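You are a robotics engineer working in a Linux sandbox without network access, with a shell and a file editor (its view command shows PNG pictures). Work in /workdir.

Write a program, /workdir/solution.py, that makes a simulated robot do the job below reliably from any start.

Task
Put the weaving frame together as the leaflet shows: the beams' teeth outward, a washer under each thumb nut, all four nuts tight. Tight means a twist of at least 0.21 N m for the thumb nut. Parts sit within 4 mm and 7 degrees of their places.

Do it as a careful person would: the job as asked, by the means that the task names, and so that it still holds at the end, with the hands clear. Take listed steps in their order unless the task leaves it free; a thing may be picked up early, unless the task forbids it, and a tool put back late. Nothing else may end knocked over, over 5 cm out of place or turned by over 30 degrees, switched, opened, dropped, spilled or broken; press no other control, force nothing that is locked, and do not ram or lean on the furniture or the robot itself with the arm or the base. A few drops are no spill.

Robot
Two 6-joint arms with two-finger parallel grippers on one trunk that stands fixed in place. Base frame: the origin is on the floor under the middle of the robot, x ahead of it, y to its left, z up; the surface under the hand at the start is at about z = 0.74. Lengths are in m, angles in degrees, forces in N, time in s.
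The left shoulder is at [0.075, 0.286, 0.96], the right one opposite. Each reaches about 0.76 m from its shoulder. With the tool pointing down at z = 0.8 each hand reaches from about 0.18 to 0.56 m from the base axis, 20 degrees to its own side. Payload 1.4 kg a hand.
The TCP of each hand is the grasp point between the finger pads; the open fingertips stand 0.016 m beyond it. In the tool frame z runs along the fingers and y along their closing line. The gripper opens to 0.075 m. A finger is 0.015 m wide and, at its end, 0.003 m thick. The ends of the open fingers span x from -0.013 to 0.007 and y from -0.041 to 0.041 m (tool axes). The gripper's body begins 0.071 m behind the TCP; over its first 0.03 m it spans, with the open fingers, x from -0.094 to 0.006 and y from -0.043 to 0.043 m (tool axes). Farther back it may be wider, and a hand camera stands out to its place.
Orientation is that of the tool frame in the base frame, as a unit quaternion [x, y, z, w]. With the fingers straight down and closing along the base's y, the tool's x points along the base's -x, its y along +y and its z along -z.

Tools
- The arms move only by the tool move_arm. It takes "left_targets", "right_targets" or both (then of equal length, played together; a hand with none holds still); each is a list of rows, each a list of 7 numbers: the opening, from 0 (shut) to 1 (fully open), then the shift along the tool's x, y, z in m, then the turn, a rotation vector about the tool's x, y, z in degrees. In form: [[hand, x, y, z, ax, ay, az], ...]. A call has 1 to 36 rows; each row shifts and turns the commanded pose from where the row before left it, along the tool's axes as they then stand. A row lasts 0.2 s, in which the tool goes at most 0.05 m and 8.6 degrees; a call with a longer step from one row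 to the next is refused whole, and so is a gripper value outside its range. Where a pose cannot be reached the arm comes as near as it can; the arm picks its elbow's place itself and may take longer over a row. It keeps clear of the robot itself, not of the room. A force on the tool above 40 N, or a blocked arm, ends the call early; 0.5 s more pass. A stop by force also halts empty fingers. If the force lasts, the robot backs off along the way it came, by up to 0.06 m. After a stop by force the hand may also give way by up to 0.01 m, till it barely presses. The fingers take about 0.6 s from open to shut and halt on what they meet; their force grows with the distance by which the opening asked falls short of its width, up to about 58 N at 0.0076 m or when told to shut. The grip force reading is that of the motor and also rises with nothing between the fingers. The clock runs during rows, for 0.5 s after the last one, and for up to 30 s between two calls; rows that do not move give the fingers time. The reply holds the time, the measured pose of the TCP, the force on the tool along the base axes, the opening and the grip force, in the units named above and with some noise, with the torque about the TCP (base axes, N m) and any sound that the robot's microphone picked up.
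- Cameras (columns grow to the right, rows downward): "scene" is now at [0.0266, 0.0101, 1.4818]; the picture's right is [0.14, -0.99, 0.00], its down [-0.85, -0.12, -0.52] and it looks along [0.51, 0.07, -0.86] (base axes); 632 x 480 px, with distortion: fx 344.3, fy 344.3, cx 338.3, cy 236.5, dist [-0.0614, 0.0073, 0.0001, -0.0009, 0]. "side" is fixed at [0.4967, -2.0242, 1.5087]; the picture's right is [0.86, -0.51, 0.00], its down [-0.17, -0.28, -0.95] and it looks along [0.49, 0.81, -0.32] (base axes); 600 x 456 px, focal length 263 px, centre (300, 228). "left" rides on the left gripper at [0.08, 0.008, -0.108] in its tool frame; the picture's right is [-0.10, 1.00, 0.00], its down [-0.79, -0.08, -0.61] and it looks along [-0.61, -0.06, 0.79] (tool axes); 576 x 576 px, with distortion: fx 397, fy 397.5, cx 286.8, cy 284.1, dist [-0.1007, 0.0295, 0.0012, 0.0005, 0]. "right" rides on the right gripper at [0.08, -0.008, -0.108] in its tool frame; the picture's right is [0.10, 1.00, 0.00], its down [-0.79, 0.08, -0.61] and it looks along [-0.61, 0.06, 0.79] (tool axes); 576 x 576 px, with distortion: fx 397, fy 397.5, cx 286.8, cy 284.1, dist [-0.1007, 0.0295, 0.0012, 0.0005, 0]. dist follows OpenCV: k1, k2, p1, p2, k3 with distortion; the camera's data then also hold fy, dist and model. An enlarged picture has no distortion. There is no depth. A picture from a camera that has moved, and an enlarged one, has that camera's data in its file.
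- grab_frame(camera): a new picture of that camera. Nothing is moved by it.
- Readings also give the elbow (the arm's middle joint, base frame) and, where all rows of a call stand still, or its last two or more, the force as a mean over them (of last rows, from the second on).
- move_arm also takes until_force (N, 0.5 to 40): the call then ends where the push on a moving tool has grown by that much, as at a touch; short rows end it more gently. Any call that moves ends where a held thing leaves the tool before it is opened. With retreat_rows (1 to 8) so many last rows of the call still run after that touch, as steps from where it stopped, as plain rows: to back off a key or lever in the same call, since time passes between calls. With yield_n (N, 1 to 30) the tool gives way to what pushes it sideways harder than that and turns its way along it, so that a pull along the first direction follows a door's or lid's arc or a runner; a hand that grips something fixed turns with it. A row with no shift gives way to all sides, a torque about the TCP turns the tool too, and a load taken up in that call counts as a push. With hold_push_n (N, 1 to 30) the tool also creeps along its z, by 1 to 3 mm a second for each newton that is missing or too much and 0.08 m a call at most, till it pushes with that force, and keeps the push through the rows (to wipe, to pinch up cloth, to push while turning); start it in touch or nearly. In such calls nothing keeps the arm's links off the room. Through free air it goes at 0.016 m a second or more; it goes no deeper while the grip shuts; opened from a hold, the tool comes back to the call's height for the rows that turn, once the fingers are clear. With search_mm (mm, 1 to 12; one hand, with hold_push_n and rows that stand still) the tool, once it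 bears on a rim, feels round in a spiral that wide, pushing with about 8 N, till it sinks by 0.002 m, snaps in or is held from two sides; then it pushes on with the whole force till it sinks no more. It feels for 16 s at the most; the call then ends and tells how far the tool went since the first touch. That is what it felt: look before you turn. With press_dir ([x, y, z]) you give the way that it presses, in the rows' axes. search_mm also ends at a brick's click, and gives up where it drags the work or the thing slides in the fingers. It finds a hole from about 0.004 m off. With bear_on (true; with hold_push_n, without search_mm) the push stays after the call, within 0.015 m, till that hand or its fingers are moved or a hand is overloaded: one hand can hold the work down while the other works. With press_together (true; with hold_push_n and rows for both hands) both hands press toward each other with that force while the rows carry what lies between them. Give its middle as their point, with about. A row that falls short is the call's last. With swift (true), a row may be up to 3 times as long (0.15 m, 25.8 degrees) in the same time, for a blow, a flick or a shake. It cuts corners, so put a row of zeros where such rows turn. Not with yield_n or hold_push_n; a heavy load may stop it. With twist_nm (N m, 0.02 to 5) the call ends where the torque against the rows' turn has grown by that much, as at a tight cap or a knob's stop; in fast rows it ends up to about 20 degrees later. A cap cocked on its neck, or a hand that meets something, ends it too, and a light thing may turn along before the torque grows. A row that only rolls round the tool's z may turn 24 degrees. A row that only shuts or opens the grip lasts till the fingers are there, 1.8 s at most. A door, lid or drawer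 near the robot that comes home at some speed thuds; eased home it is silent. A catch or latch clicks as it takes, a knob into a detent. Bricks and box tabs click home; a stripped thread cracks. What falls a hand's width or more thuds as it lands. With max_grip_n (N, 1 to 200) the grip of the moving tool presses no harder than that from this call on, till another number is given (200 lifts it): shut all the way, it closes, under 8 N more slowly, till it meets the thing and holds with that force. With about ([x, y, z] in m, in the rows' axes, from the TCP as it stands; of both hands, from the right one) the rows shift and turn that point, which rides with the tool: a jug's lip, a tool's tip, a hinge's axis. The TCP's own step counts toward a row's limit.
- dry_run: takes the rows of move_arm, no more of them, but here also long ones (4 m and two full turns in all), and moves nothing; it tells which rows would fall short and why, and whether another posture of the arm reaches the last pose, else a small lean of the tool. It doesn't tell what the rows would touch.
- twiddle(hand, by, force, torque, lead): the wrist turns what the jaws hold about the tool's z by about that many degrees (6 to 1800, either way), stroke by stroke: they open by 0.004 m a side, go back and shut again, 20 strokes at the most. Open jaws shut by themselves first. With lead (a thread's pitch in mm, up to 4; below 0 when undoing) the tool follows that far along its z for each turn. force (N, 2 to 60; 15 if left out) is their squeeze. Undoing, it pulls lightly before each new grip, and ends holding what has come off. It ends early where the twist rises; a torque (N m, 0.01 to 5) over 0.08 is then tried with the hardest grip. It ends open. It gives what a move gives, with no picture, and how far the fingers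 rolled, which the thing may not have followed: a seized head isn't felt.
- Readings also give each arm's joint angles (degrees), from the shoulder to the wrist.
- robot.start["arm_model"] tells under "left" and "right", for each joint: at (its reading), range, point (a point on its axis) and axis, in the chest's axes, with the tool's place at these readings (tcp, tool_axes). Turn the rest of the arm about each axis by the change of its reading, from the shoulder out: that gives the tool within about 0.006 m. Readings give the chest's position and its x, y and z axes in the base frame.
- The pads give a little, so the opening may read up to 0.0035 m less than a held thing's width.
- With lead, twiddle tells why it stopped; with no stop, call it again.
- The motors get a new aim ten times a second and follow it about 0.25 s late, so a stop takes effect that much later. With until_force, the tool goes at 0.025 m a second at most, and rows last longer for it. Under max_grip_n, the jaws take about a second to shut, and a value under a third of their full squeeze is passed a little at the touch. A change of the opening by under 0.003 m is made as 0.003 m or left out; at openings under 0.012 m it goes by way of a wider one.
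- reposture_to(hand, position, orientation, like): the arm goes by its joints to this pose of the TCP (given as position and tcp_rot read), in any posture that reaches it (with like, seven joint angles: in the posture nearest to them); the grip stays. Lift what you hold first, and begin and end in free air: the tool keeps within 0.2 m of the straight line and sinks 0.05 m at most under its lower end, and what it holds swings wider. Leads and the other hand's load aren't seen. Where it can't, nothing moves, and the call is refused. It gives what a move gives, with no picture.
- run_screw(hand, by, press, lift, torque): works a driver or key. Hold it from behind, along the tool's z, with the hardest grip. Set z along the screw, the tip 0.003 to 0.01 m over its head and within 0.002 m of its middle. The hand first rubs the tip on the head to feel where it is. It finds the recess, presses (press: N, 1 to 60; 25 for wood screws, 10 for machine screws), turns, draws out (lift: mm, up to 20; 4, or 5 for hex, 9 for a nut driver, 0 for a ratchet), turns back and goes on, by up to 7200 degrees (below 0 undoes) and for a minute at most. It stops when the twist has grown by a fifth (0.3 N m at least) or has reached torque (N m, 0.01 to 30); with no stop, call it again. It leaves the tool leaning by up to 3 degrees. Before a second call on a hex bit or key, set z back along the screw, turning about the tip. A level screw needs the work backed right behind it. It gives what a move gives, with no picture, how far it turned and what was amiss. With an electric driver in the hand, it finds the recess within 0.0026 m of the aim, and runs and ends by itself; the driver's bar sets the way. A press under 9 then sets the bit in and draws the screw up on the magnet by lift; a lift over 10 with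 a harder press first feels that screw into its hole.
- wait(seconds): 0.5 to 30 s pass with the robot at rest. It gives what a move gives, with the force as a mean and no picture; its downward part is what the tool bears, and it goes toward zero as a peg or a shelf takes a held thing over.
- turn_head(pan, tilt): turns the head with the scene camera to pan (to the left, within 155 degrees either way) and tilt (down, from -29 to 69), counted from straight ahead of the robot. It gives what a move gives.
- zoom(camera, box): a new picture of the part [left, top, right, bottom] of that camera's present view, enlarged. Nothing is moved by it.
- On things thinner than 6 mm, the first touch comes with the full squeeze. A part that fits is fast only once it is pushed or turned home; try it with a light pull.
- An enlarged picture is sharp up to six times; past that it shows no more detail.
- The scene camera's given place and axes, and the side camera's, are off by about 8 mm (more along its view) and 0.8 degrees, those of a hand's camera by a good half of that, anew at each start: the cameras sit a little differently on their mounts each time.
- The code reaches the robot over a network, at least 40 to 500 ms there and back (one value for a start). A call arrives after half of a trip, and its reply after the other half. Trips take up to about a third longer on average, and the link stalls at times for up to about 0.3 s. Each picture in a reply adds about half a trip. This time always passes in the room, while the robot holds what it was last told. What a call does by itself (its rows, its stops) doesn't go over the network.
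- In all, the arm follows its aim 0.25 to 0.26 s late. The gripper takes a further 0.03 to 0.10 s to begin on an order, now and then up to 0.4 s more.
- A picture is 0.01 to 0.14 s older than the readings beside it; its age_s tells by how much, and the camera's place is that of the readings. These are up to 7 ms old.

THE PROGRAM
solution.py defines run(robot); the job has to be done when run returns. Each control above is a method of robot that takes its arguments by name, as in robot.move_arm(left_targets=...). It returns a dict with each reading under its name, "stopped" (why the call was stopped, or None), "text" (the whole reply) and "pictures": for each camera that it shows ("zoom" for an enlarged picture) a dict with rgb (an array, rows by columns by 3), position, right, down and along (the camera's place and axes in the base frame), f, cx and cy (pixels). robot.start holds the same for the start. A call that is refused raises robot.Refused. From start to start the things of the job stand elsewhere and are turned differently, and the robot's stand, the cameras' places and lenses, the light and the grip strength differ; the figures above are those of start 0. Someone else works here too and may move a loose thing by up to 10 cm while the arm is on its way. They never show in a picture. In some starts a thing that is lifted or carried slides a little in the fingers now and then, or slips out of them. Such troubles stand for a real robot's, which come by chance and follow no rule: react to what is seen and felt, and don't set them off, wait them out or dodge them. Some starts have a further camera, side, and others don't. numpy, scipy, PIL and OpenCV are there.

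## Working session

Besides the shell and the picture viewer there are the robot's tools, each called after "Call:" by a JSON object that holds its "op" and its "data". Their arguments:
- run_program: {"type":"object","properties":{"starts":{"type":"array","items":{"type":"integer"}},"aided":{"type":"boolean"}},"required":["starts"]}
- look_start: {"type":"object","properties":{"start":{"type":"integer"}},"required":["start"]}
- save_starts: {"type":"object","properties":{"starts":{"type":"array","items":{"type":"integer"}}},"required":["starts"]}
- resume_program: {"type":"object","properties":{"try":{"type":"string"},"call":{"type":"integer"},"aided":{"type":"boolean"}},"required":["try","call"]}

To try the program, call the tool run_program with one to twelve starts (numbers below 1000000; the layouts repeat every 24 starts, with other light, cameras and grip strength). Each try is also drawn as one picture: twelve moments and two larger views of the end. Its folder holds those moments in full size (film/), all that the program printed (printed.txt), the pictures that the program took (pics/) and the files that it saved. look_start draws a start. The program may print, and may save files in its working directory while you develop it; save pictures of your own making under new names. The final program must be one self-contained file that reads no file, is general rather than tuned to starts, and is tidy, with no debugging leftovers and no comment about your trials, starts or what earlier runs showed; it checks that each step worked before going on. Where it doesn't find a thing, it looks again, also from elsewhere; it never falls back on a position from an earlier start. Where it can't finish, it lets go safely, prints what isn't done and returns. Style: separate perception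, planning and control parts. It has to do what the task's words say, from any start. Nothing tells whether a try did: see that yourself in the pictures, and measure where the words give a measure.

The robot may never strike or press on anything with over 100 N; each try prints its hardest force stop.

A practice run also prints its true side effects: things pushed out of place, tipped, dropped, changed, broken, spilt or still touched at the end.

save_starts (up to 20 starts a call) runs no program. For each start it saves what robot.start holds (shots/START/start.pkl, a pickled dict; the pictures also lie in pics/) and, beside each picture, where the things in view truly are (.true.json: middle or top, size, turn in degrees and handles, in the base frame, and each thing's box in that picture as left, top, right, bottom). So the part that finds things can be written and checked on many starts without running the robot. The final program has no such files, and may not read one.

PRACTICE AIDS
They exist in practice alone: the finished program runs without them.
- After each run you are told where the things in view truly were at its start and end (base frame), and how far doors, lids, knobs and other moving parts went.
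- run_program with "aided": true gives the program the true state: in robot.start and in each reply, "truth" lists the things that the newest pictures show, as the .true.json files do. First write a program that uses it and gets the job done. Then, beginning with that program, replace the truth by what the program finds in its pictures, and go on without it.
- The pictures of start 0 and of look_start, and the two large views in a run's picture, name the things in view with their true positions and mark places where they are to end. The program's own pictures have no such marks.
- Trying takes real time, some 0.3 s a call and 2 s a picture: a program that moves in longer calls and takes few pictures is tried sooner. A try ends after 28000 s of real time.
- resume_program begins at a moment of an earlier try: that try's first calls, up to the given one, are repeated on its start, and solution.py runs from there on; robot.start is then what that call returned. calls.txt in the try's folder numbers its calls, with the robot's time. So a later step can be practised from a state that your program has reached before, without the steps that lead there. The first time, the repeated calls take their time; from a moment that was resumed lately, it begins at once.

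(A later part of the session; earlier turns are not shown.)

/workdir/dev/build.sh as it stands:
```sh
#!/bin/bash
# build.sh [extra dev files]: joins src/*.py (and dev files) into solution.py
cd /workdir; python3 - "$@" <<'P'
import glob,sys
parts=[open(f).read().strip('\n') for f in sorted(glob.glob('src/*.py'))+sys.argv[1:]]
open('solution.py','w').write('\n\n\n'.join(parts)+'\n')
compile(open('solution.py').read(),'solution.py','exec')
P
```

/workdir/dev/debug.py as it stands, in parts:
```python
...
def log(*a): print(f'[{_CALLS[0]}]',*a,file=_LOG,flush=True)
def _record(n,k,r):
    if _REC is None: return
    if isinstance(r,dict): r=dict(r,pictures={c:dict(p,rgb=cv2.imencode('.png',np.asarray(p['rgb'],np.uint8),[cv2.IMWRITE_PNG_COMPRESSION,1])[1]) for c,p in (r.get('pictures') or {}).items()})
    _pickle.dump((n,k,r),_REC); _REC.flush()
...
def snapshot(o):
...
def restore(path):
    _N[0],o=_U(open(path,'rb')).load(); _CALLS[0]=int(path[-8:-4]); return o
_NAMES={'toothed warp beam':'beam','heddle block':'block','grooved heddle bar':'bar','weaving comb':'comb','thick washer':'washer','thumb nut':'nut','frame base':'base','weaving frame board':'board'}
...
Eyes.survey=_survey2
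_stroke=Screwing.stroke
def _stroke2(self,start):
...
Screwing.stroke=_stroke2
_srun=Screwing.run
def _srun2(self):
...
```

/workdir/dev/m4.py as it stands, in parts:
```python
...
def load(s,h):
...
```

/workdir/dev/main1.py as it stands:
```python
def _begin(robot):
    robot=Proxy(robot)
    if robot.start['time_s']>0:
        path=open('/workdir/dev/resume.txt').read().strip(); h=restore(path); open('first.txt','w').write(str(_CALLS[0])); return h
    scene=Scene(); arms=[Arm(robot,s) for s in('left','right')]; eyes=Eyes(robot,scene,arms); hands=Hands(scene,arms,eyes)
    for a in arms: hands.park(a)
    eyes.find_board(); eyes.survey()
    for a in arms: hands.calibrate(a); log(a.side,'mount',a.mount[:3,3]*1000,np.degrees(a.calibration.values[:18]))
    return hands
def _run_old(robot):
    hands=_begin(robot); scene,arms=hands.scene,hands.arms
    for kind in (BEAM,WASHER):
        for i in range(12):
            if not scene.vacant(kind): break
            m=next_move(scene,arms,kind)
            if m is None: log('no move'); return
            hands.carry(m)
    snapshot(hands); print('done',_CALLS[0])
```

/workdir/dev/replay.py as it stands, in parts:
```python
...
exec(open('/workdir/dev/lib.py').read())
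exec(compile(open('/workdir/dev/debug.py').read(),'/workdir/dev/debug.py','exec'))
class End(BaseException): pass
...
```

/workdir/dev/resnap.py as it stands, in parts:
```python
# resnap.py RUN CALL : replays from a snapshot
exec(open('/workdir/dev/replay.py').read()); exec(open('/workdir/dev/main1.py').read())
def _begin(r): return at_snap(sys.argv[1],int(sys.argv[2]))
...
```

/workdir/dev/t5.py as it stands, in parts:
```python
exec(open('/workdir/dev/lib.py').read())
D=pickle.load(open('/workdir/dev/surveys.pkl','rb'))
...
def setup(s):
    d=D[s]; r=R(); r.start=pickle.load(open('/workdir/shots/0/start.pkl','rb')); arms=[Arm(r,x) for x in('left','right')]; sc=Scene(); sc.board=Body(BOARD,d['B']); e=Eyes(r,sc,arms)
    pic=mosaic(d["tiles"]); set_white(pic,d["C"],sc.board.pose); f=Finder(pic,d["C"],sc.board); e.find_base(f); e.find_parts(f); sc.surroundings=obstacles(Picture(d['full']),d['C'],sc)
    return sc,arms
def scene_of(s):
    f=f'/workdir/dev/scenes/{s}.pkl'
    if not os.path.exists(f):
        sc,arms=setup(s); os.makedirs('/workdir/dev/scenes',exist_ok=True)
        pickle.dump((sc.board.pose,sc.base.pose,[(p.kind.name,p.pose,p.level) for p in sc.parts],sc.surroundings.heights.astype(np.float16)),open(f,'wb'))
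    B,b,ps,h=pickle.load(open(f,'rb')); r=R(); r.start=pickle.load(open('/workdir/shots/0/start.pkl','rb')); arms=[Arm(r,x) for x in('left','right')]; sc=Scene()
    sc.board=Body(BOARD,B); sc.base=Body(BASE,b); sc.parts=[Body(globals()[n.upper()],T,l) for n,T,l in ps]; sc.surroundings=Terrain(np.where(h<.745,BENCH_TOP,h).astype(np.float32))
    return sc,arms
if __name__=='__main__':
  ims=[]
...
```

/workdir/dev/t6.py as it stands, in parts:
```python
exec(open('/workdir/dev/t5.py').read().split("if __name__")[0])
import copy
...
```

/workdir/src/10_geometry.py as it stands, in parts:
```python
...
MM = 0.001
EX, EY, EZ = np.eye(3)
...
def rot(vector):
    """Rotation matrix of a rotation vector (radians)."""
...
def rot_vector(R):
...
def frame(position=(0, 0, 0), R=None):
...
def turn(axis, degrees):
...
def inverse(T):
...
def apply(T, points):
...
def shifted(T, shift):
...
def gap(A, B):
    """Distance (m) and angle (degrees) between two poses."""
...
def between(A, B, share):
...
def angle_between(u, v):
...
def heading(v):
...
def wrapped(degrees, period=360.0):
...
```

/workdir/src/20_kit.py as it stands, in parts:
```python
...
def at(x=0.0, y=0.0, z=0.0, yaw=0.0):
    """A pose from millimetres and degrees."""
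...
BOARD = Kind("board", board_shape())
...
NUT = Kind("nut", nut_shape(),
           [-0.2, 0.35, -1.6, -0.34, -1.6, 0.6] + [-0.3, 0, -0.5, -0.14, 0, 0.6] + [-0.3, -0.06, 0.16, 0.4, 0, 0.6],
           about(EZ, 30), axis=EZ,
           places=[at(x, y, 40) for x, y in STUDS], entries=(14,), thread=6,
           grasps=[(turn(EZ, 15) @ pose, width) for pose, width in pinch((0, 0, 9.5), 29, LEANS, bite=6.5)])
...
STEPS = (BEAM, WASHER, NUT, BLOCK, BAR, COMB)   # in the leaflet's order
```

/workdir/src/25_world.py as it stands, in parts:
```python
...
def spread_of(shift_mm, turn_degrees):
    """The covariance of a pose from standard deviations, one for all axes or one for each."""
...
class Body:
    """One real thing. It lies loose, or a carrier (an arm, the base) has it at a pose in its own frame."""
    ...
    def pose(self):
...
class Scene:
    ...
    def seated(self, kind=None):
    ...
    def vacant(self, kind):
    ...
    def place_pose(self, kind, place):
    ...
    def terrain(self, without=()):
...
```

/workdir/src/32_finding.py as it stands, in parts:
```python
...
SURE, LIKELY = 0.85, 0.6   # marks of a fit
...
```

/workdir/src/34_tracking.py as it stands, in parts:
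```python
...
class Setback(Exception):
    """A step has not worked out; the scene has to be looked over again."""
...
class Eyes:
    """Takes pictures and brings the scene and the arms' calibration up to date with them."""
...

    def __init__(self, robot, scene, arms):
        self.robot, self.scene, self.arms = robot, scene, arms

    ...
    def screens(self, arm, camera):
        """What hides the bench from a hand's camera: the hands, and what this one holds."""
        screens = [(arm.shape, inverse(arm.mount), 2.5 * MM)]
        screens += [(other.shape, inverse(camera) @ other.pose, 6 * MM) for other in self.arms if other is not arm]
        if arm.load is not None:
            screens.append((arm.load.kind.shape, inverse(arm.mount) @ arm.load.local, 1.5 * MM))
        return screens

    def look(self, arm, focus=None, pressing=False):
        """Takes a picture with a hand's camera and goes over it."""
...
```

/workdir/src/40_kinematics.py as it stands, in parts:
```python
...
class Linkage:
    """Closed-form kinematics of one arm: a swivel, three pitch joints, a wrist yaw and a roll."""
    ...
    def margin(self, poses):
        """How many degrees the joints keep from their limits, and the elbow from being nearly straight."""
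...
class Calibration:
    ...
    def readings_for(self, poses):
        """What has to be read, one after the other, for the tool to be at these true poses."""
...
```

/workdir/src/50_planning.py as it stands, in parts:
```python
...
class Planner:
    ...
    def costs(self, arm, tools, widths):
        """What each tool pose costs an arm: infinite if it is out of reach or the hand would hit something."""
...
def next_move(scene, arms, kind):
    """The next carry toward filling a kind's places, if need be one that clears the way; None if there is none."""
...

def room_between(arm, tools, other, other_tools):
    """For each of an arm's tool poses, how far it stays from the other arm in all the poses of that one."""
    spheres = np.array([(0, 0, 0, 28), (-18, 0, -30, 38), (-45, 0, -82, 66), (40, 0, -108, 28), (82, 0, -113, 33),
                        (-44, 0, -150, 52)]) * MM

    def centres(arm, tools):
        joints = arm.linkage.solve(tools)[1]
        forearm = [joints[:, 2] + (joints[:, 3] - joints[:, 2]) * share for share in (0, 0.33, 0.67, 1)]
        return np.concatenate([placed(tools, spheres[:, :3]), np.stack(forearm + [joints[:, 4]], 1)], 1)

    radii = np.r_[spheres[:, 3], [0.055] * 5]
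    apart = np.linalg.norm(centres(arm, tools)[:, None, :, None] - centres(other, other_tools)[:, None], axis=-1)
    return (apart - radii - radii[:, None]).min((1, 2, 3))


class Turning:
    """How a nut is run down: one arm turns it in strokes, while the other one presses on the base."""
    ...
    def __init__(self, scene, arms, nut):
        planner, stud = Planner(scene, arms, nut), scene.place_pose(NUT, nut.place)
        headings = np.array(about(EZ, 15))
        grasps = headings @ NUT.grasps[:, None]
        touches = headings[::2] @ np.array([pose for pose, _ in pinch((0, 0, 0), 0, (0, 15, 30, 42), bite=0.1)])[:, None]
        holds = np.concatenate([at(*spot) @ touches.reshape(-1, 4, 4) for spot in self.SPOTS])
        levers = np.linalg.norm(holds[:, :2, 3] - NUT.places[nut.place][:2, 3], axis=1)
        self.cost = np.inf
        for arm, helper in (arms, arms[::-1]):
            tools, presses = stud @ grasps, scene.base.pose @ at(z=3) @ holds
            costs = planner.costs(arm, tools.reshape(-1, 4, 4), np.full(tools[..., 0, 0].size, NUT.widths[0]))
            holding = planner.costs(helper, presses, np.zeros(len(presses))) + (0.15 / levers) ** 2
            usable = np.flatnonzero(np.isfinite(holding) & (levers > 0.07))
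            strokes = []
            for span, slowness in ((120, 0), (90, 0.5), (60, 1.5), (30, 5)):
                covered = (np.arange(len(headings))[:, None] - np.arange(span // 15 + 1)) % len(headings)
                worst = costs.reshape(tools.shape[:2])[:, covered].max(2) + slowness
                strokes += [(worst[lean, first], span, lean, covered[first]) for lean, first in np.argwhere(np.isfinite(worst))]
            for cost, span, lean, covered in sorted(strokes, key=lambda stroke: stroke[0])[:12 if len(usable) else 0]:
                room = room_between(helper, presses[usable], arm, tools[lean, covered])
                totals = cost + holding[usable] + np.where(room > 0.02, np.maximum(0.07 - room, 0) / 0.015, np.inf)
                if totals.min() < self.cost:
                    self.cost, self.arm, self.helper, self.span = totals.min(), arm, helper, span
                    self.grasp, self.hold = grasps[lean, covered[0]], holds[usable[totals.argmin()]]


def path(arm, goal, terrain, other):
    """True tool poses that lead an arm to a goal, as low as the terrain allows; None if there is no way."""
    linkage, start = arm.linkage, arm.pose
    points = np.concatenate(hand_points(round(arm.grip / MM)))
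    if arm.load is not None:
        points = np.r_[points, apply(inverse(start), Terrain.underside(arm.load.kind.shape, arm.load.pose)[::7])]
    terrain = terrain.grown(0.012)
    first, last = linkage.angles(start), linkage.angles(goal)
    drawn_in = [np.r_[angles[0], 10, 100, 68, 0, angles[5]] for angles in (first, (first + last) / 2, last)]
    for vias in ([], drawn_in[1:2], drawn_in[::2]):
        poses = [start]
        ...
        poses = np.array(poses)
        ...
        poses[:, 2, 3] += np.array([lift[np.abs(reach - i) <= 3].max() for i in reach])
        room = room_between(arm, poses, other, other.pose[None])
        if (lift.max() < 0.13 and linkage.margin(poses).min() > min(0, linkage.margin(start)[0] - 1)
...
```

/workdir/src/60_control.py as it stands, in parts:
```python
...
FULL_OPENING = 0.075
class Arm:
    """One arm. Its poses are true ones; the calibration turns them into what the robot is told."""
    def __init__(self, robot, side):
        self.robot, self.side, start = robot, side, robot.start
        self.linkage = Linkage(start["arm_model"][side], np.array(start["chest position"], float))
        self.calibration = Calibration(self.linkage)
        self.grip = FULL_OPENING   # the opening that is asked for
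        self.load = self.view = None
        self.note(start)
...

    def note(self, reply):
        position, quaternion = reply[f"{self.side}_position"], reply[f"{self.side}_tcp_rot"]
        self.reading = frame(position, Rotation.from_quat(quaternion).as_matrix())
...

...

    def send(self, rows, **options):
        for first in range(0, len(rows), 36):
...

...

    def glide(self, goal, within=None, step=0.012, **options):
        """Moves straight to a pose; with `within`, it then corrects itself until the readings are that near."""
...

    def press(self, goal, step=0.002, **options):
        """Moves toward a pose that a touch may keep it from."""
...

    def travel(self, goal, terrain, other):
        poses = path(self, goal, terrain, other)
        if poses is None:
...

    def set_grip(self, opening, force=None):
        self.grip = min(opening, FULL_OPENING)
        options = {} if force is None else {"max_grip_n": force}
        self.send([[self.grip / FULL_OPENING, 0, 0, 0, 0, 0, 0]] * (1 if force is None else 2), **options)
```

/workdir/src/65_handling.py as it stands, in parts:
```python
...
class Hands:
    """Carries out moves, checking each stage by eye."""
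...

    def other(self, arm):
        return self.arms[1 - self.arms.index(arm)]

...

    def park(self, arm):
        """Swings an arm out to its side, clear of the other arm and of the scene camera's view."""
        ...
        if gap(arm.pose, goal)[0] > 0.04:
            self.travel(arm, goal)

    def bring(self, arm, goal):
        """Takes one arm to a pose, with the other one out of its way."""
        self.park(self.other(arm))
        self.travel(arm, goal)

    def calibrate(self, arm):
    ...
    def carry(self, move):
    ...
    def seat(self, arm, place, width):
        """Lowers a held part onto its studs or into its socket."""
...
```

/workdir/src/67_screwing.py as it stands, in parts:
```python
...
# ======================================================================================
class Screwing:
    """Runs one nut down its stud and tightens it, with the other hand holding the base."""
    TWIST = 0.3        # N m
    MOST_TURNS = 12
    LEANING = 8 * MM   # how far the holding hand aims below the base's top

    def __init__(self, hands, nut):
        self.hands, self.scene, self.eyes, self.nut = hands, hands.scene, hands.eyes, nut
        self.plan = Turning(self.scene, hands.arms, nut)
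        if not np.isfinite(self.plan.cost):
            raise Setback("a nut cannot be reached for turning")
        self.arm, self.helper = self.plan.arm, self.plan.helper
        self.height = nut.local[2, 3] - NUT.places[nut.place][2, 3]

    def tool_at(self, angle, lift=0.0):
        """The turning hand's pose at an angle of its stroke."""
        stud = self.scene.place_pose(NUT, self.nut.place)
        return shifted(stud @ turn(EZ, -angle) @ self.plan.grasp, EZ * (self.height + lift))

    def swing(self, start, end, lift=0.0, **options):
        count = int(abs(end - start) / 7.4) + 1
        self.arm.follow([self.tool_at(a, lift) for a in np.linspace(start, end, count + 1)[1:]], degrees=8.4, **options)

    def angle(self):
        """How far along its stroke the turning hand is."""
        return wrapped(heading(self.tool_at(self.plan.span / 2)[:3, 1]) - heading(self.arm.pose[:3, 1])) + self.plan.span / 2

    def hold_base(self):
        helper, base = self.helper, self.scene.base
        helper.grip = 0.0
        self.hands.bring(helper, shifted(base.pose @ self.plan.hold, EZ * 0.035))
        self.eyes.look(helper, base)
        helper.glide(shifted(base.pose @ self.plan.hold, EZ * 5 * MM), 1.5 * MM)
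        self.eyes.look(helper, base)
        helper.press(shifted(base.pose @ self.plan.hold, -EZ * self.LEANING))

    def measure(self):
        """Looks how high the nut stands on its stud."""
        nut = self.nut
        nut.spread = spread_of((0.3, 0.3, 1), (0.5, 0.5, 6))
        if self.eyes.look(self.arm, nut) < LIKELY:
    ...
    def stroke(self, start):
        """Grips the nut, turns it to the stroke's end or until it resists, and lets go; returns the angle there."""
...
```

View /workdir/runs/024_start0/film.png

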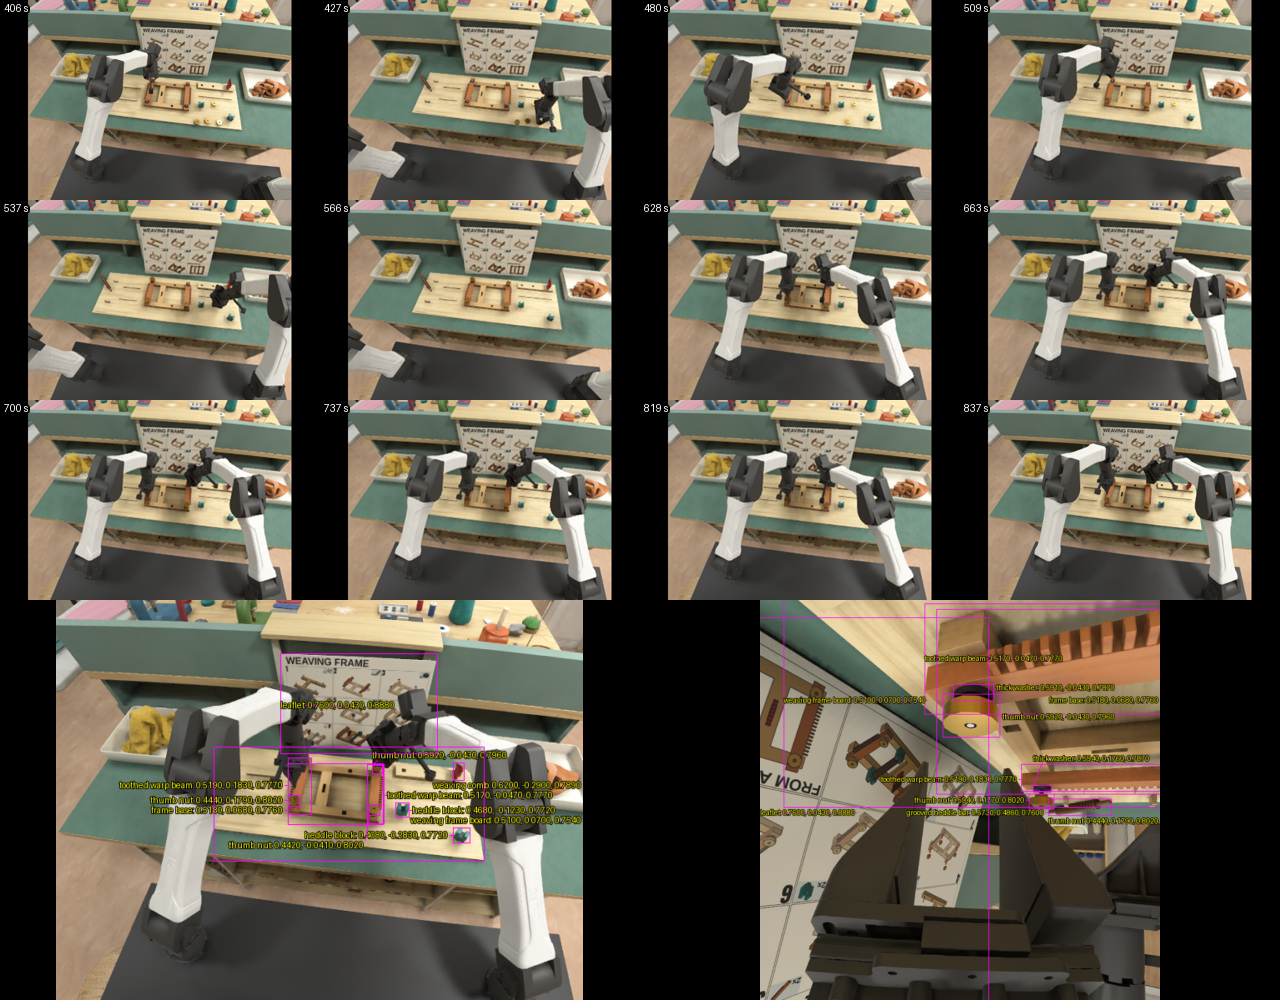

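```bash
cd /workdir; cat > dev/ed.py <<'P'
def sub(f,a,b,n=1):
    f='/workdir/src/'+f if not f.startswith(('/','dev')) else f
    import glob
    f=glob.glob(f+'*')[0]; s=open(f).read(); assert s.count(a)>=1,(f,a); open(f,'w').write(s.replace(a,b) if n==0 else s.replace(a,b,n))
def cut(f,a,b,new):
    """replaces from a up to (not including) b; b=None: to the end"""
    import glob
    f=glob.glob('/workdir/src/'+f+'*' if not f.startswith(('/','dev')) else f)[0]; s=open(f).read(); i=s.index(a); j=len(s) if b is None else s.index(b,i+1); open(f,'w').write(s[:i]+new+s[j:])
P
python3 - <<'P'
import sys; sys.path.insert(0,'/workdir/dev')
from ed import *
cut('60','    def send(self','    def glide(','''    def rows(self, poses, step, degrees):
        """Moves the aim on through true poses; returns the rows for that, none longer than the step and turn."""
        rows = []
        for reading in self.calibration.readings_for(poses):
            distance, angle = gap(self.aim, reading)
            count = int(max(distance / step, angle / degrees)) + 1
            for a, b in itertools.pairwise(between(self.aim, reading, i / count) for i in range(count + 1)):
                change = inverse(a) @ b
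                turning = np.degrees(rot_vector(change[:3, :3]))
                rows.append([self.grip / FULL_OPENING, *change[:3, 3].tolist(), *turning.tolist()])
            self.aim = reading
        return rows

    def grip_row(self, opening):
        self.grip = min(opening, FULL_OPENING)
        return [self.grip / FULL_OPENING, 0, 0, 0, 0, 0, 0]

    def play(self, rows, trust, **options):
        """The joints come to rest a little off at random, so only a share of a miss is trusted to recur."""
        for first in range(0, len(rows), 36):
            reply = self.robot.move_arm(**{f"{self.side}_targets": rows[first:first + 36]}, **options)
            self.note(reply)
            if self.stopped:   # which sets the commands of both arms to where they are
                self.partner.note(reply)
                self.aim, self.partner.aim = self.reading, self.partner.reading
                return
        self.aim = between(self.aim, self.reading, trust)

    def follow(self, poses, step=0.03, degrees=7.5, trust=0.55, **options):
        self.play(self.rows(poses, step, degrees), trust, **options)

''')
cut('60','    def set_grip(',None,'''    def set_grip(self, opening, force=None):
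        if force is None:
            self.play([self.grip_row(opening)], 0)
        else:
            self.play([self.grip_row(opening)] * 2, 0, max_grip_n=force)
''')
sub('60',"    def travel(self, goal, terrain, other):\n        poses = path(self, goal, terrain, other)","    def travel(self, goal, terrain):\n        poses = path(self, goal, terrain)")
sub('60',"self.load = self.view = None","self.load = self.view = self.partner = None")
sub('50',"def path(arm, goal, terrain, other):","def path(arm, goal, terrain):")
sub('50',"room_between(arm, poses, other, other.pose[None])","room_between(arm, poses, arm.partner.pose[None])")
sub('50',"def room_between(arm, tools, other, other_tools):","def room_between(arm, tools, partner_tools):")
sub('50',"centres(other, other_tools)","centres(arm.partner, partner_tools)")
sub('50',"room_between(helper, presses[usable], arm, tools[lean, covered])","room_between(arm.partner, presses[usable], tools[lean, covered])")
sub('50',"for arm, helper in (arms, arms[::-1]):","for arm in arms:")
sub('50',"planner.costs(helper, presses","planner.costs(arm.partner, presses")
sub('50',"self.cost, self.arm, self.helper, self.span = totals.min(), arm, helper, span","self.cost, self.arm, self.span = totals.min(), arm, span")
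cut('65','    def other(','    def park(','')
sub('65',"            self.travel(arm, goal)\n\n    def bring","            arm.travel(goal, self.scene.terrain())\n\n    def bring")
sub('65',"        self.park(self.other(arm))\n        self.travel(arm, goal)\n","        self.park(arm.partner)\n        arm.travel(goal, self.scene.terrain())\n")
sub('34',"        screens += [(other.shape, inverse(camera) @ other.pose, 6 * MM) for other in self.arms if other is not arm]\n","        screens.append((arm.partner.shape, inverse(camera) @ arm.partner.pose, 6 * MM))\n")
sub('34',"    def __init__(self, robot, scene, arms):\n        self.robot, self.scene, self.arms = robot, scene, arms","    def __init__(self, robot, scene):\n        self.robot, self.scene = robot, scene")
sub('dev/debug.py',"eyes=Eyes(robot,scene,arms);","arms[0].partner,arms[1].partner=arms[::-1]; eyes=Eyes(robot,scene);")
sub('dev/debug.py',"_CALLS[0]=int(path[-8:-4]); return o","_CALLS[0]=int(path[-8:-4]); o.arms[0].partner,o.arms[1].partner=o.arms[::-1]; return o")
sub('dev/t5.py',"e=Eyes(r,sc,arms)","e=Eyes(r,sc)")
sub('dev/t5.py',"    sc.board=Body(BOARD,B);","    arms[0].partner,arms[1].partner=arms[::-1]; sc.board=Body(BOARD,B);")
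cut('dev/debug.py','_stroke=Screwing.stroke','_srun=Screwing.run','''_play=Arm.play
def _play2(self,rows,trust,**k):
    _play(self,rows,trust,**k)
    if 'twist_nm' in k:
        r=self.robot.last; s=self.side; log(f"S {len(rows)} {'swift' if k.get('swift') else ''} o{r[s+'_opening']*1000:.1f} T{r[s+'_wrist_torque'][2]} F{np.array(r[s+'_contact_force'])} H{r[self.partner.side+'_contact_force'][2]} t{r['time_s']:.0f}/{_time.time()-_T0:.0f}")
Arm.play=_play2
''')
cut('67','class Screwing',None,'''class Screwing:
    """Runs one nut down its stud and tightens it, with the other hand holding the base."""
    TWIST = 0.3        # N m
    PITCH = 1 * MM
    MOST_TURNS = 14
    LEANING = 8 * MM   # how far the holding hand aims below the base's top
    OPEN, SHUT = NUT.widths[0] + 9 * MM, NUT.widths[0] - 5 * MM

    def __init__(self, hands, nut):
        self.hands, self.scene, self.eyes, self.nut = hands, hands.scene, hands.eyes, nut
        self.plan = Turning(self.scene, hands.arms, nut)
        if not np.isfinite(self.plan.cost):
            raise Setback("a nut cannot be reached for turning")
        self.arm, self.helper = self.plan.arm, self.plan.arm.partner
        self.height = nut.local[2, 3] - NUT.places[nut.place][2, 3]
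        self.turned = 0.0

    def run(self):
        self.hold_base()
        self.approach()
        self.run_down()
        self.tighten()
        self.arm.glide(shifted(self.arm.pose, EZ * 0.035))
        self.helper.glide(shifted(self.helper.pose, EZ * 0.04))

    def tool_at(self, angle, lift=0.0):
        """The turning hand's pose at an angle of its stroke."""
        stud = self.scene.place_pose(NUT, self.nut.place)
        return shifted(stud @ turn(EZ, -angle) @ self.plan.grasp, EZ * (self.height + lift))

    def arc(self, start, end, degrees, lift=0.0):
        """The rows for a part of the stroke."""
        angles = np.linspace(start, end, int(abs(end - start) / degrees) + 2)[1:]
        return self.arm.rows([self.tool_at(angle, lift) for angle in angles], 0.03, degrees * 1.06)

    def angle(self):
        """How far along its stroke the turning hand is."""
        middle = self.plan.span / 2
        return middle + wrapped(heading(self.tool_at(middle)[:3, 1]) - heading(self.arm.pose[:3, 1]))

    def holding_pose(self, height):
        return shifted(self.scene.base.pose @ self.plan.hold, EZ * height)

    def hold_base(self):
        self.helper.grip = 0.0
        self.hands.bring(self.helper, self.holding_pose(0.035))
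        self.eyes.look(self.helper, self.scene.base)
        self.helper.glide(self.holding_pose(5 * MM), 2 * MM)
        self.helper.press(self.holding_pose(-self.LEANING), 0.003)

    def approach(self):
        self.arm.grip = self.OPEN
        self.arm.travel(self.tool_at(0, 0.03), self.scene.terrain())
        self.measure()
        self.arm.glide(self.tool_at(0, 0.012), 2 * MM)
        self.arm.glide(self.tool_at(0), 1.3 * MM, 0.006)
        self.measure()

    def measure(self):
        """Looks how high the nut stands on its stud."""
        nut = self.nut
        nut.spread = spread_of((0.3, 0.3, 1), (0.5, 0.5, 6))
        if self.eyes.look(self.arm, nut) < LIKELY:
            raise Setback("the nut does not show on its stud")
        seen = inverse(NUT.places[nut.place]) @ nut.local
        sight = apply(inverse(nut.pose), (self.arm.pose @ self.arm.mount)[:3, 3]) @ seen[:3, :3].T
        self.height = seen[2, 3] - sight[2] * (seen[:2, 3] @ sight[:2]) / (sight[:2] @ sight[:2])
        nut.local = NUT.places[nut.place] @ at(z=self.height / MM, yaw=heading(seen[:3, 0]))

    def count(self, degrees, end):
        """Takes note of a turn of the nut that has ended with the hand at an angle of its stroke."""
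        self.turned += max(degrees, 30)
        if self.turned > self.MOST_TURNS * 360:
            raise Setback("the nut does not come tight")
        self.height -= degrees / 360 * self.PITCH
        flats = heading(self.plan.grasp[:3, 1]) - heading(NUT.grasps[0][:3, 1]) - end
        self.nut.local = NUT.places[self.nut.place] @ at(z=self.height / MM, yaw=flats)

    def go_back(self, start):
        """Lets go of the nut, and returns to an angle of the stroke."""
        stopped = self.arm.stopped
        self.arm.play([self.arm.grip_row(self.OPEN)] + self.arc(self.angle(), start, 24), 0.55, swift=True)
        if stopped:
            self.helper.press(self.holding_pose(-self.LEANING), 0.004)

    def run_down(self):
        """Quick strokes, until the nut is less than a turn from its seat."""
        arm, span = self.arm, self.plan.span
        while True:
            strokes = int(min((self.height / self.PITCH - 0.45) * 360, 480) // span)
            if strokes < 1:
                return
            if gap(arm.pose, self.tool_at(0))[0] > 1.5 * MM:
                arm.glide(self.tool_at(0), 1.5 * MM)
            rows = []
            for _ in range(strokes):
                rows += [arm.grip_row(self.SHUT)] + self.arc(0, span, 24.1, -0.7 * MM)
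                rows += [arm.grip_row(self.OPEN)] + self.arc(span, 0, 24.1)
            arm.play(rows, 0.55, swift=True, twist_nm=self.TWIST)
            self.count(0 if arm.stopped else strokes * span, self.angle())
            if arm.stopped:
                self.go_back(0)
            self.measure()

    def tighten(self):
        """Slow strokes, until the seated nut resists the full twist twice running."""
        arm, span = self.arm, self.plan.span
        start, firm = 0.0, 0
        while firm < 2:
            if gap(arm.pose, self.tool_at(start))[0] > 1.5 * MM:
                arm.glide(self.tool_at(start), 1.5 * MM)
            arm.set_grip(0, self.hands.GRIP)
            if not -4.5 * MM < arm.opening - NUT.widths[0] < 2.5 * MM:
                raise Setback("the fingers did not close on the nut")
            arm.play(self.arc(start, span, 7.6, -0.7 * MM), 0, twist_nm=self.TWIST)
            resisted, end = bool(arm.stopped), self.angle()
            self.count(end - start, end)
            slight, start = end - start < 25, end % 30 if resisted and span > 30 else 0.0
            self.go_back(start)
            if resisted:
                self.measure()
            firm = firm + 1 if resisted and self.height < 1.2 * MM and (slight or not firm) else 0
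        self.nut.tight = True
''')
P
cat > dev/x6.py <<'P'
def run(robot):
    hands=_begin(robot); scene,arms,eyes=hands.scene,hands.arms,hands.eyes; robot=eyes.robot
    nuts={n.place:n for n in scene.seated(NUT)}
    Screwing(hands,nuts[0]).run()
    s=Screwing(hands,nuts[3]); snapshot(hands); log('SCREW',s.plan.span,s.plan.hold[:3,3],angle_between(s.plan.grasp[:3,2],-EZ)); s.hold_base(); s.approach(); s.run_down(); s.tighten(); arm=s.arm
    def tr():
        t=robot.grab_frame(camera=arm.side)['truth']; b=[x for x in t if x['name']=='frame base'][0]; n=min([x for x in t if x['name']=='thumb nut'],key=lambda x:np.linalg.norm(np.array(x['centre'])-s.nut.middle)); return f"base {b['yaw']:.1f} nut {n['centre'][2]:.4f} {n['yaw']:.1f}"
    for k in range(2):
        a=s.angle(); arm.set_grip(0,200); log(tr())
        for i in range(16):
            arm.play(s.arc(a,a+5,7.6,-.0007),0); a+=5; r=robot.wait(seconds=.5); log(f"{a:.0f} {s.angle():.1f} T",r[arm.side+'_wrist_torque'],r[arm.side+'_opening'],tr())
            if arm.stopped: break
        s.go_back(s.angle()%30)
P
echo /workdir/runs/024_start0/snap0392.pkl > dev/resume.txt; dev/build.sh dev/debug.py dev/x6.py
```

```text
Traceback (most recent call last):
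  File "<stdin>", line 56, in <module>
  File "/workdir/dev/ed.py", line 4, in sub
    f=glob.glob(f+'*')[0]; s=open(f).read(); assert s.count(a)>=1,(f,a); open(f,'w').write(s.replace(a,b) if n==0 else s.replace(a,b,n))
                                                    ^^^^^^^^^^^^^
AssertionError: ('dev/debug.py', 'eyes=Eyes(robot,scene,arms);')
```

Call:
{"op": "resume_program", "data": {"try": "runs/024_start0", "call": 392, "aided": true}}

```text
start 0: the program crashed; ended at 556 s after 0 calls; force stops 0; side effects: none; picture: runs/025_start0/film.png
truly, at the start (base frame, m): toothed warp beam middle [0.51, 0.27, 0.767], turned -90.0 degrees; heddle block middle [0.571, -0.125, 0.768], turned 12.0 degrees; toothed warp beam middle [0.51, 0.34, 0.767], turned -90.0 degrees; heddle block middle [0.408, -0.283, 0.772], turned -116.0 degrees; grooved heddle bar middle [0.574, 0.486, 0.76], turned 134.0 degrees; weaving comb middle [0.62, -0.29, 0.789], turned -90.0 degrees; thick washer middle [0.544, -0.13, 0.759], turned -89.0 degrees; thick washer middle [0.545, -0.185, 0.759], turned -90.0 degrees; thick washer middle [0.545, -0.24, 0.759], turned -90.0 degrees; thick washer middle [0.545, -0.295, 0.759], turned -90.0 degrees; thumb nut middle [0.382, -0.163, 0.756], turned -147.0 degrees; thumb nut middle [0.368, -0.107, 0.756], turned -162.0 degrees; thumb nut middle [0.495, -0.203, 0.756], turned -163.0 degrees; thumb nut middle [0.38, -0.226, 0.756], turned -12.0 degrees; frame base middle [0.52, 0.07, 0.776], turned -90.0 degrees; weaving frame board middle [0.51, 0.07, 0.754], turned -90.0 degrees
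truly, at the end (base frame, m): toothed warp beam middle [0.519, -0.046, 0.777], turned -90.0 degrees; heddle block middle [0.468, -0.123, 0.772], turned -90.0 degrees; toothed warp beam middle [0.521, 0.184, 0.777], turned 90.0 degrees; heddle block middle [0.408, -0.283, 0.772], turned -116.0 degrees; grooved heddle bar middle [0.574, 0.486, 0.76], turned 134.0 degrees; weaving comb middle [0.62, -0.29, 0.789], turned -90.0 degrees; thick washer middle [0.595, 0.179, 0.787], turned -144.0 degrees; thick washer middle [0.444, -0.04, 0.787], turned -46.0 degrees; thick washer middle [0.594, -0.041, 0.787], turned -24.0 degrees; thick washer middle [0.445, 0.18, 0.787], turned 22.0 degrees; thumb nut middle [0.596, 0.178, 0.802], turned -125.0 degrees; thumb nut middle [0.446, 0.179, 0.802], turned -88.0 degrees; thumb nut middle [0.516, -0.184, 0.756], turned -164.0 degrees; thumb nut middle [0.444, -0.041, 0.802], turned -61.0 degrees; weaving frame board middle [0.51, 0.07, 0.754], turned -90.0 degrees; frame base middle [0.52, 0.069, 0.776], turned -90.0 degrees
Traceback (most recent call last):
  File "solution.py", line 2146, in run
    hands=_begin(robot); scene,arms,eyes=hands.scene,hands.arms,hands.eyes; robot=eyes.robot
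          ^^^^^^
NameError: name '_begin' is not defined
```

```bash
cd /workdir; dev/L +1; cat $(ls -d runs/* | tail -1)/printed.txt | tail
```

```text
Traceback (most recent call last):
  File "solution.py", line 2146, in run
    hands=_begin(robot); scene,arms,eyes=hands.scene,hands.arms,hands.eyes; robot=eyes.robot
          ^^^^^^
NameError: name '_begin' is not defined
```

```bash
cd /workdir; python3 - <<'P'
import sys; sys.path.insert(0,'/workdir/dev')
from ed import *
s=open('dev/main1.py').read(); open('dev/debug.py','a').write(s[:s.index('def _run_old')])
sub('dev/debug.py',"eyes=Eyes(robot,scene,arms);","arms[0].partner,arms[1].partner=arms[::-1]; eyes=Eyes(robot,scene);")
sub('dev/debug.py',"_CALLS[0]=int(path[-8:-4]); return o","_CALLS[0]=int(path[-8:-4]); o.arms[0].partner,o.arms[1].partner=o.arms[::-1]; return o")
sub('dev/t5.py',"e=Eyes(r,sc,arms)","e=Eyes(r,sc)")
sub('dev/t5.py',"    sc.board=Body(BOARD,B);","    arms[0].partner,arms[1].partner=arms[::-1]; sc.board=Body(BOARD,B);")
cut('dev/debug.py','_stroke=Screwing.stroke','_srun=Screwing.run','''_play=Arm.play
def _play2(self,rows,trust,**k):
    _play(self,rows,trust,**k)
    if 'twist_nm' in k:
        r=self.robot.last; s=self.side; log(f"S {len(rows)} {'swift' if k.get('swift') else ''} o{r[s+'_opening']*1000:.1f} T{r[s+'_wrist_torque'][2]} F{np.array(r[s+'_contact_force'])} H{r[self.partner.side+'_contact_force'][2]} t{r['time_s']:.0f}/{_time.time()-_T0:.0f}")
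Arm.play=_play2
''')
cut('67','class Screwing',None,'''class Screwing:
    """Runs one nut down its stud and tightens it, with the other hand holding the base."""
    TWIST = 0.3        # N m
    PITCH = 1 * MM
    MOST_TURNS = 14
    LEANING = 8 * MM   # how far the holding hand aims below the base's top
    OPEN, SHUT = NUT.widths[0] + 9 * MM, NUT.widths[0] - 5 * MM

    def __init__(self, hands, nut):
        self.hands, self.scene, self.eyes, self.nut = hands, hands.scene, hands.eyes, nut
        self.plan = Turning(self.scene, hands.arms, nut)
        if not np.isfinite(self.plan.cost):
            raise Setback("a nut cannot be reached for turning")
        self.arm, self.helper = self.plan.arm, self.plan.arm.partner
        self.height = nut.local[2, 3] - NUT.places[nut.place][2, 3]
        self.turned = 0.0

    def run(self):
        self.hold_base()
        self.approach()
        self.run_down()
        self.tighten()
        self.arm.glide(shifted(self.arm.pose, EZ * 0.035))
        self.helper.glide(shifted(self.helper.pose, EZ * 0.04))

    def tool_at(self, angle, lift=0.0):
        """The turning hand's pose at an angle of its stroke."""
        stud = self.scene.place_pose(NUT, self.nut.place)
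        return shifted(stud @ turn(EZ, -angle) @ self.plan.grasp, EZ * (self.height + lift))

    def arc(self, start, end, degrees, lift=0.0):
        """The rows for a part of the stroke."""
        angles = np.linspace(start, end, int(abs(end - start) / degrees) + 2)[1:]
        return self.arm.rows([self.tool_at(angle, lift) for angle in angles], 0.03, degrees * 1.06)

    def angle(self):
        """How far along its stroke the turning hand is."""
        middle = self.plan.span / 2
        return middle + wrapped(heading(self.tool_at(middle)[:3, 1]) - heading(self.arm.pose[:3, 1]))

    def holding_pose(self, height):
        return shifted(self.scene.base.pose @ self.plan.hold, EZ * height)

    def hold_base(self):
        self.helper.grip = 0.0
        self.hands.bring(self.helper, self.holding_pose(0.035))
        self.eyes.look(self.helper, self.scene.base)
        self.helper.glide(self.holding_pose(5 * MM), 2 * MM)
        self.helper.press(self.holding_pose(-self.LEANING), 0.003)

    def approach(self):
        self.arm.grip = self.OPEN
        self.arm.travel(self.tool_at(0, 0.03), self.scene.terrain())
        self.measure()
        self.arm.glide(self.tool_at(0, 0.012), 2 * MM)
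        self.arm.glide(self.tool_at(0), 1.3 * MM, 0.006)
        self.measure()

    def measure(self):
        """Looks how high the nut stands on its stud."""
        nut = self.nut
        nut.spread = spread_of((0.3, 0.3, 1), (0.5, 0.5, 6))
        if self.eyes.look(self.arm, nut) < LIKELY:
            raise Setback("the nut does not show on its stud")
        seen = inverse(NUT.places[nut.place]) @ nut.local
        sight = apply(inverse(nut.pose), (self.arm.pose @ self.arm.mount)[:3, 3]) @ seen[:3, :3].T
        self.height = seen[2, 3] - sight[2] * (seen[:2, 3] @ sight[:2]) / (sight[:2] @ sight[:2])
        nut.local = NUT.places[nut.place] @ at(z=self.height / MM, yaw=heading(seen[:3, 0]))

    def count(self, degrees, end):
        """Takes note of a turn of the nut that has ended with the hand at an angle of its stroke."""
        self.turned += max(degrees, 30)
        if self.turned > self.MOST_TURNS * 360:
            raise Setback("the nut does not come tight")
        self.height -= degrees / 360 * self.PITCH
        flats = heading(self.plan.grasp[:3, 1]) - heading(NUT.grasps[0][:3, 1]) - end
        self.nut.local = NUT.places[self.nut.place] @ at(z=self.height / MM, yaw=flats)

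    def go_back(self, start):
        """Lets go of the nut, and returns to an angle of the stroke."""
        stopped = self.arm.stopped
        self.arm.play([self.arm.grip_row(self.OPEN)] + self.arc(self.angle(), start, 24), 0.55, swift=True)
        if stopped:
            self.helper.press(self.holding_pose(-self.LEANING), 0.004)

    def run_down(self):
        """Quick strokes, until the nut is less than a turn from its seat."""
        arm, span = self.arm, self.plan.span
        while True:
            strokes = int(min((self.height / self.PITCH - 0.45) * 360, 480) // span)
            if strokes < 1:
                return
            if gap(arm.pose, self.tool_at(0))[0] > 1.5 * MM:
                arm.glide(self.tool_at(0), 1.5 * MM)
            rows = []
            for _ in range(strokes):
                rows += [arm.grip_row(self.SHUT)] + self.arc(0, span, 24.1, -0.7 * MM)
                rows += [arm.grip_row(self.OPEN)] + self.arc(span, 0, 24.1)
            arm.play(rows, 0.55, swift=True, twist_nm=self.TWIST)
            self.count(0 if arm.stopped else strokes * span, self.angle())
            if arm.stopped:
                self.go_back(0)
            self.measure()

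    def tighten(self):
        """Slow strokes, until the seated nut resists the full twist twice running."""
        arm, span = self.arm, self.plan.span
        start, firm = 0.0, 0
        while firm < 2:
            if gap(arm.pose, self.tool_at(start))[0] > 1.5 * MM:
                arm.glide(self.tool_at(start), 1.5 * MM)
            arm.set_grip(0, self.hands.GRIP)
            if not -4.5 * MM < arm.opening - NUT.widths[0] < 2.5 * MM:
                raise Setback("the fingers did not close on the nut")
            arm.play(self.arc(start, span, 7.6, -0.7 * MM), 0, twist_nm=self.TWIST)
            resisted, end = bool(arm.stopped), self.angle()
            self.count(end - start, end)
            slight, start = end - start < 25, end % 30 if resisted and span > 30 else 0.0
            self.go_back(start)
            if resisted:
                self.measure()
            firm = firm + 1 if resisted and self.height < 1.2 * MM and (slight or not firm) else 0
        self.nut.tight = True
''')
P
python3 - <<'P'
import sys; sys.path.insert(0,'/workdir/dev')
from ed import *
sub('50',"scene.base.pose @ at(z=3) @ holds","scene.base.pose @ at(z=3) @ holds")
P
dev/build.sh dev/debug.py dev/x6.py; python3 -m pyflakes solution.py 2>/dev/null | head; grep -n "hold\b" src/50_planning.py; grep -n "touches" src/50_planning.py; sed -n '/def pinch/,/return grasps/p' src/20_kit.py | head -5
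```

```text
230:                    self.grasp, self.hold = grasps[lean, covered[0]], holds[usable[totals.argmin()]]
211:        touches = headings[::2] @ np.array([pose for pose, _ in pinch((0, 0, 0), 0, (0, 15, 30, 42), bite=0.1)])[:, None]
212:        holds = np.concatenate([at(*spot) @ touches.reshape(-1, 4, 4) for spot in self.SPOTS])
def pinch(point, width, tilts, closing=EY, pad=None, bite=None):
    """Grasps (tool pose in the part's frame, width) about a point of the part, tilted about the closing line.

    The point comes to a given spot of the pads, or to their middle at `bite` above their lowest corner.
    """
```

```bash
cd /workdir; cat > dev/fake.py <<'P'
# a kinematic stand-in for the robot; looks change nothing. For checking plans, paths and program flow offline.
REPLAY=True
import os; os.makedirs('/tmp/fk',exist_ok=True); os.chdir('/tmp/fk')
exec(open('/workdir/dev/t5.py').read().split("if __name__")[0])
class Fake:
    class Refused(Exception): pass
    def __init__(s):
        s.start=pickle.load(open('/workdir/shots/0/start.pkl','rb')); s.T={x:frame(s.start[x+'_position'],Rotation.from_quat(s.start[x+'_tcp_rot']).as_matrix()) for x in('left','right')}
        s.open={'left':.075,'right':.075}; s.width=0; s.t=0; s.n=0; s.left=6*360; s.link={x:Linkage(s.start['arm_model'][x],np.array(s.start['chest position'],float)) for x in s.T}; s.warn=set()
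    def reply(s,stopped=None):
        s.t+=.65; s.n+=1; r={'stopped':stopped,'time_s':s.t,'text':'','pictures':{}}
        for x in s.T: r.update({x+'_position':s.T[x][:3,3],x+'_tcp_rot':Rotation.from_matrix(s.T[x][:3,:3]).as_quat(),x+'_opening':s.open[x],x+'_contact_force':[0,0,0],x+'_wrist_torque':[0,0,0]})
        return r
    def move_arm(s,left_targets=None,right_targets=None,swift=False,twist_nm=None,**k):
        x='left' if left_targets else 'right'; rows=left_targets or right_targets; assert 0<len(rows)<=36
        for g,*r in rows:
            assert 0<=g<=1 and np.linalg.norm(r[:3])<=.05*(3 if swift else 1) and np.linalg.norm(r[3:])<=8.6*(3 if swift else 1),r
            s.T[x]=s.T[x]@frame(r[:3],rot(np.radians(r[3:]))); s.t+=.2; s.open[x]=max(g*.075,s.width-.002)
            if s.link[x].margin(s.T[x])[0]<-1: s.warn.add(f'limit@{s.n}')
            if twist_nm and g*.075<.027:
                s.left-=np.linalg.norm(r[3:])
                if s.left<0: return s.reply('twist')
        return s.reply()
    def wait(s,seconds): s.t+=seconds; return s.reply()
def faked(s,sc=None):
    sc=sc or scene_of(s)[0]; r=Fake(); arms=[Arm(r,x) for x in('left','right')]; arms[0].partner,arms[1].partner=arms[::-1]
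    for a in arms: a.calibration.values*=0
    e=Eyes(r,sc); return Hands(sc,arms,e),r
def _look(self,arm,focus=None,pressing=False): self.robot.reply(); return 1.0
Eyes.look=_look
_take=Hands.take
def _take2(self,m): self.eyes.robot.width=m.width; return _take(self,m)
Hands.take=_take2
_si=Screwing.__init__
def _si2(self,h,n): h.eyes.robot.width=.029; h.eyes.robot.left=6*360; _si(self,h,n)
Screwing.__init__=_si2
P
cat > dev/t7.py <<'P'
exec(open('/workdir/dev/fake.py').read())
for s in D:
    if any(a.isdigit() for a in sys.argv) and str(s) not in sys.argv: continue
    h,r=faked(s); sc,arms=h.scene,h.arms; out=[]; t0=time.time()
    for a in arms: h.park(a)
    try:
      for k in STEPS:
        for i in range(14):
            if not sc.vacant(k): break
            m=next_move(sc,arms,k)
            if m is None: out.append(f'NO MOVE {k.name} {sc.vacant(k)}'); break
            p=m.part; lean=angle_between((p.pose@m.grasp)[:3,2],-EZ); out.append(f"{p.kind.name[:2]}{m.arm.side[0].upper()}{lean:.0f}>{'s' if m.place is None else m.place}({m.cost:.0f})")
            h.carry(m)
        if k is NUT:
            for n in sc.seated(NUT):
                try: w=Screwing(h,n)
                except Setback: out.append('NO TURN'); continue
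                w.run(); out.append(f'T{w.arm.side[0]}{w.plan.span}')
    except Setback as e: out.append(f'SETBACK {e}')
    print(s,*out,f'sim {r.t:.0f}s {r.n} calls, cpu {time.time()-t0:.0f}s',*r.warn)
P
python3 dev/t7.py 0 8
```

```text
0 beL35>0(3) beL0>s(8) beL10>1(0) waR0>3(0) waR35>1(3) waR35>2(5) blR31>s(2) waR10>s(9) waL28>0(2) nuR0>3(0) nuL28>0(2) nuR35>1(4) nuR42>2(4) Tr120 Tl90 Tl120 Tr60 blR24>1(1) blR0>s(10) blL35>0(4) baL28>0(2) NO MOVE comb [0] sim 1017s 525 calls, cpu 14s
8 beL0>0(0) beL10>s(7) beL10>1(0) waR0>3(0) waL28>0(2) waR28>1(2) waR20>s(9) waL0>2(0) nuL0>2(0) nuR0>3(0) nuR7>1(2) nuL35>0(3) Tl120 Tr120 Tl120 Tr90 blL0>1(0) blL46>0(3) baL0>0(0) NO MOVE comb [0] sim 932s 490 calls, cpu 12s
```

Call:
{"op": "resume_program", "data": {"try": "runs/024_start0", "call": 392, "aided": true}}

```text
start 0: the program crashed; ended at 562 s after 1 calls; force stops 0; side effects: none; picture: runs/026_start0/film.png
truly, at the start (base frame, m): toothed warp beam middle [0.51, 0.27, 0.767], turned -90.0 degrees; heddle block middle [0.571, -0.125, 0.768], turned 12.0 degrees; toothed warp beam middle [0.51, 0.34, 0.767], turned -90.0 degrees; heddle block middle [0.408, -0.283, 0.772], turned -116.0 degrees; grooved heddle bar middle [0.574, 0.486, 0.76], turned 134.0 degrees; weaving comb middle [0.62, -0.29, 0.789], turned -90.0 degrees; thick washer middle [0.544, -0.13, 0.759], turned -89.0 degrees; thick washer middle [0.545, -0.185, 0.759], turned -90.0 degrees; thick washer middle [0.545, -0.24, 0.759], turned -90.0 degrees; thick washer middle [0.545, -0.295, 0.759], turned -90.0 degrees; thumb nut middle [0.382, -0.163, 0.756], turned -147.0 degrees; thumb nut middle [0.368, -0.107, 0.756], turned -162.0 degrees; thumb nut middle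 [0.495, -0.203, 0.756], turned -163.0 degrees; thumb nut middle [0.38, -0.226, 0.756], turned -12.0 degrees; frame base middle [0.52, 0.07, 0.776], turned -90.0 degrees; weaving frame board middle [0.51, 0.07, 0.754], turned -90.0 degrees
truly, at the end (base frame, m): toothed warp beam middle [0.519, -0.046, 0.777], turned -90.0 degrees; heddle block middle [0.468, -0.123, 0.772], turned -90.0 degrees; toothed warp beam middle [0.521, 0.184, 0.777], turned 90.0 degrees; heddle block middle [0.408, -0.283, 0.772], turned -116.0 degrees; grooved heddle bar middle [0.574, 0.486, 0.76], turned 134.0 degrees; weaving comb middle [0.62, -0.29, 0.789], turned -90.0 degrees; thick washer middle [0.594, -0.041, 0.787], turned -24.0 degrees; thumb nut middle [0.596, 0.178, 0.802], turned -125.0 degrees; thumb nut middle [0.446, 0.179, 0.802], turned -88.0 degrees; thumb nut middle [0.516, -0.184, 0.756], turned -164.0 degrees; thumb nut middle [0.444, -0.041, 0.802], turned -61.0 degrees; weaving frame board middle [0.51, 0.07, 0.754], turned -90.0 degrees; frame base middle [0.52, 0.069, 0.776], turned -90.0 degrees; leaflet middle [0.76, 0.043, 0.888], turned -87.0 degrees
Traceback (most recent call last):
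  File "solution.py", line 2186, in run
    Screwing(hands,nuts[0]).run()
    ~~~~~~~~~~~~~~~~~~~~~~~~~~~^^
  File "solution.py", line 2170, in _srun2
    snapshot(self.hands); p=self.plan; log('SCREW',self.nut.place,p.arm.side,p.span,'lean %.0f'%angle_between(p.grasp[:3,2],-EZ),'hold',p.hold[:3,3]*1000,'cost %.1f'%p.cost); return _srun(self)
                                                                                                                                                                                      ~~~~~^^^^^^
  File "solution.py", line 1969, in run
    self.hold_base()
    ~~~~~~~~~~~~~~^^
  File "solution.py", line 1996, in hold_base
    self.hands.bring(self.helper, self.holding_pose(0.035))
    ~~~~~~~~~~~~~~~~^^^^^^^^^^^^^^^^^^^^^^^^^^^^^^^^^^^^^^^
  File "solution.py", line 1799, in bring
    arm.travel(goal, self.scene.terrain())
    ~~~~~~~~~~^^^^^^^^^^^^^^^^^^^^^^^^^^^^
  File "solution.py", line 1770, in travel
    raise Setback(f"the {self.side} hand did not get there ({self.stopped})")
<run_path>.Setback: the right hand did not get there (None)
```

```bash
cd /workdir; dev/L +1; cat $(ls -d runs/* | tail -1)/printed.txt | tail
```

```text
[392] SCREW 0 left 90 lean 35 hold [-43.7 -110.7 52.9] cost 2.9
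    ~~~~~~~~~~~~~~^^
  File "solution.py", line 1996, in hold_base
    self.hands.bring(self.helper, self.holding_pose(0.035))
    ~~~~~~~~~~~~~~~~^^^^^^^^^^^^^^^^^^^^^^^^^^^^^^^^^^^^^^^
  File "solution.py", line 1799, in bring
    arm.travel(goal, self.scene.terrain())
    ~~~~~~~~~~^^^^^^^^^^^^^^^^^^^^^^^^^^^^
  File "solution.py", line 1770, in travel
    raise Setback(f"the {self.side} hand did not get there ({self.stopped})")
<run_path>.Setback: the right hand did not get there (None)
```

```bash
cd /workdir; python3 - <<'P'
import sys; sys.path.insert(0,'/workdir/dev')
from ed import *
sub('dev/debug.py',"open('first.txt','w').write(str(_CALLS[0])); return h","""open('first.txt','w').write(str(_CALLS[0]))
        for a in h.arms:
            old=a.reading; a.note(robot.start); log('resync',gap(old,a.reading))
            if gap(old,a.reading)[0]>.003: a.aim=a.reading
        return h""")
P
dev/build.sh dev/debug.py dev/x6.py
```

```text
(no output)
```

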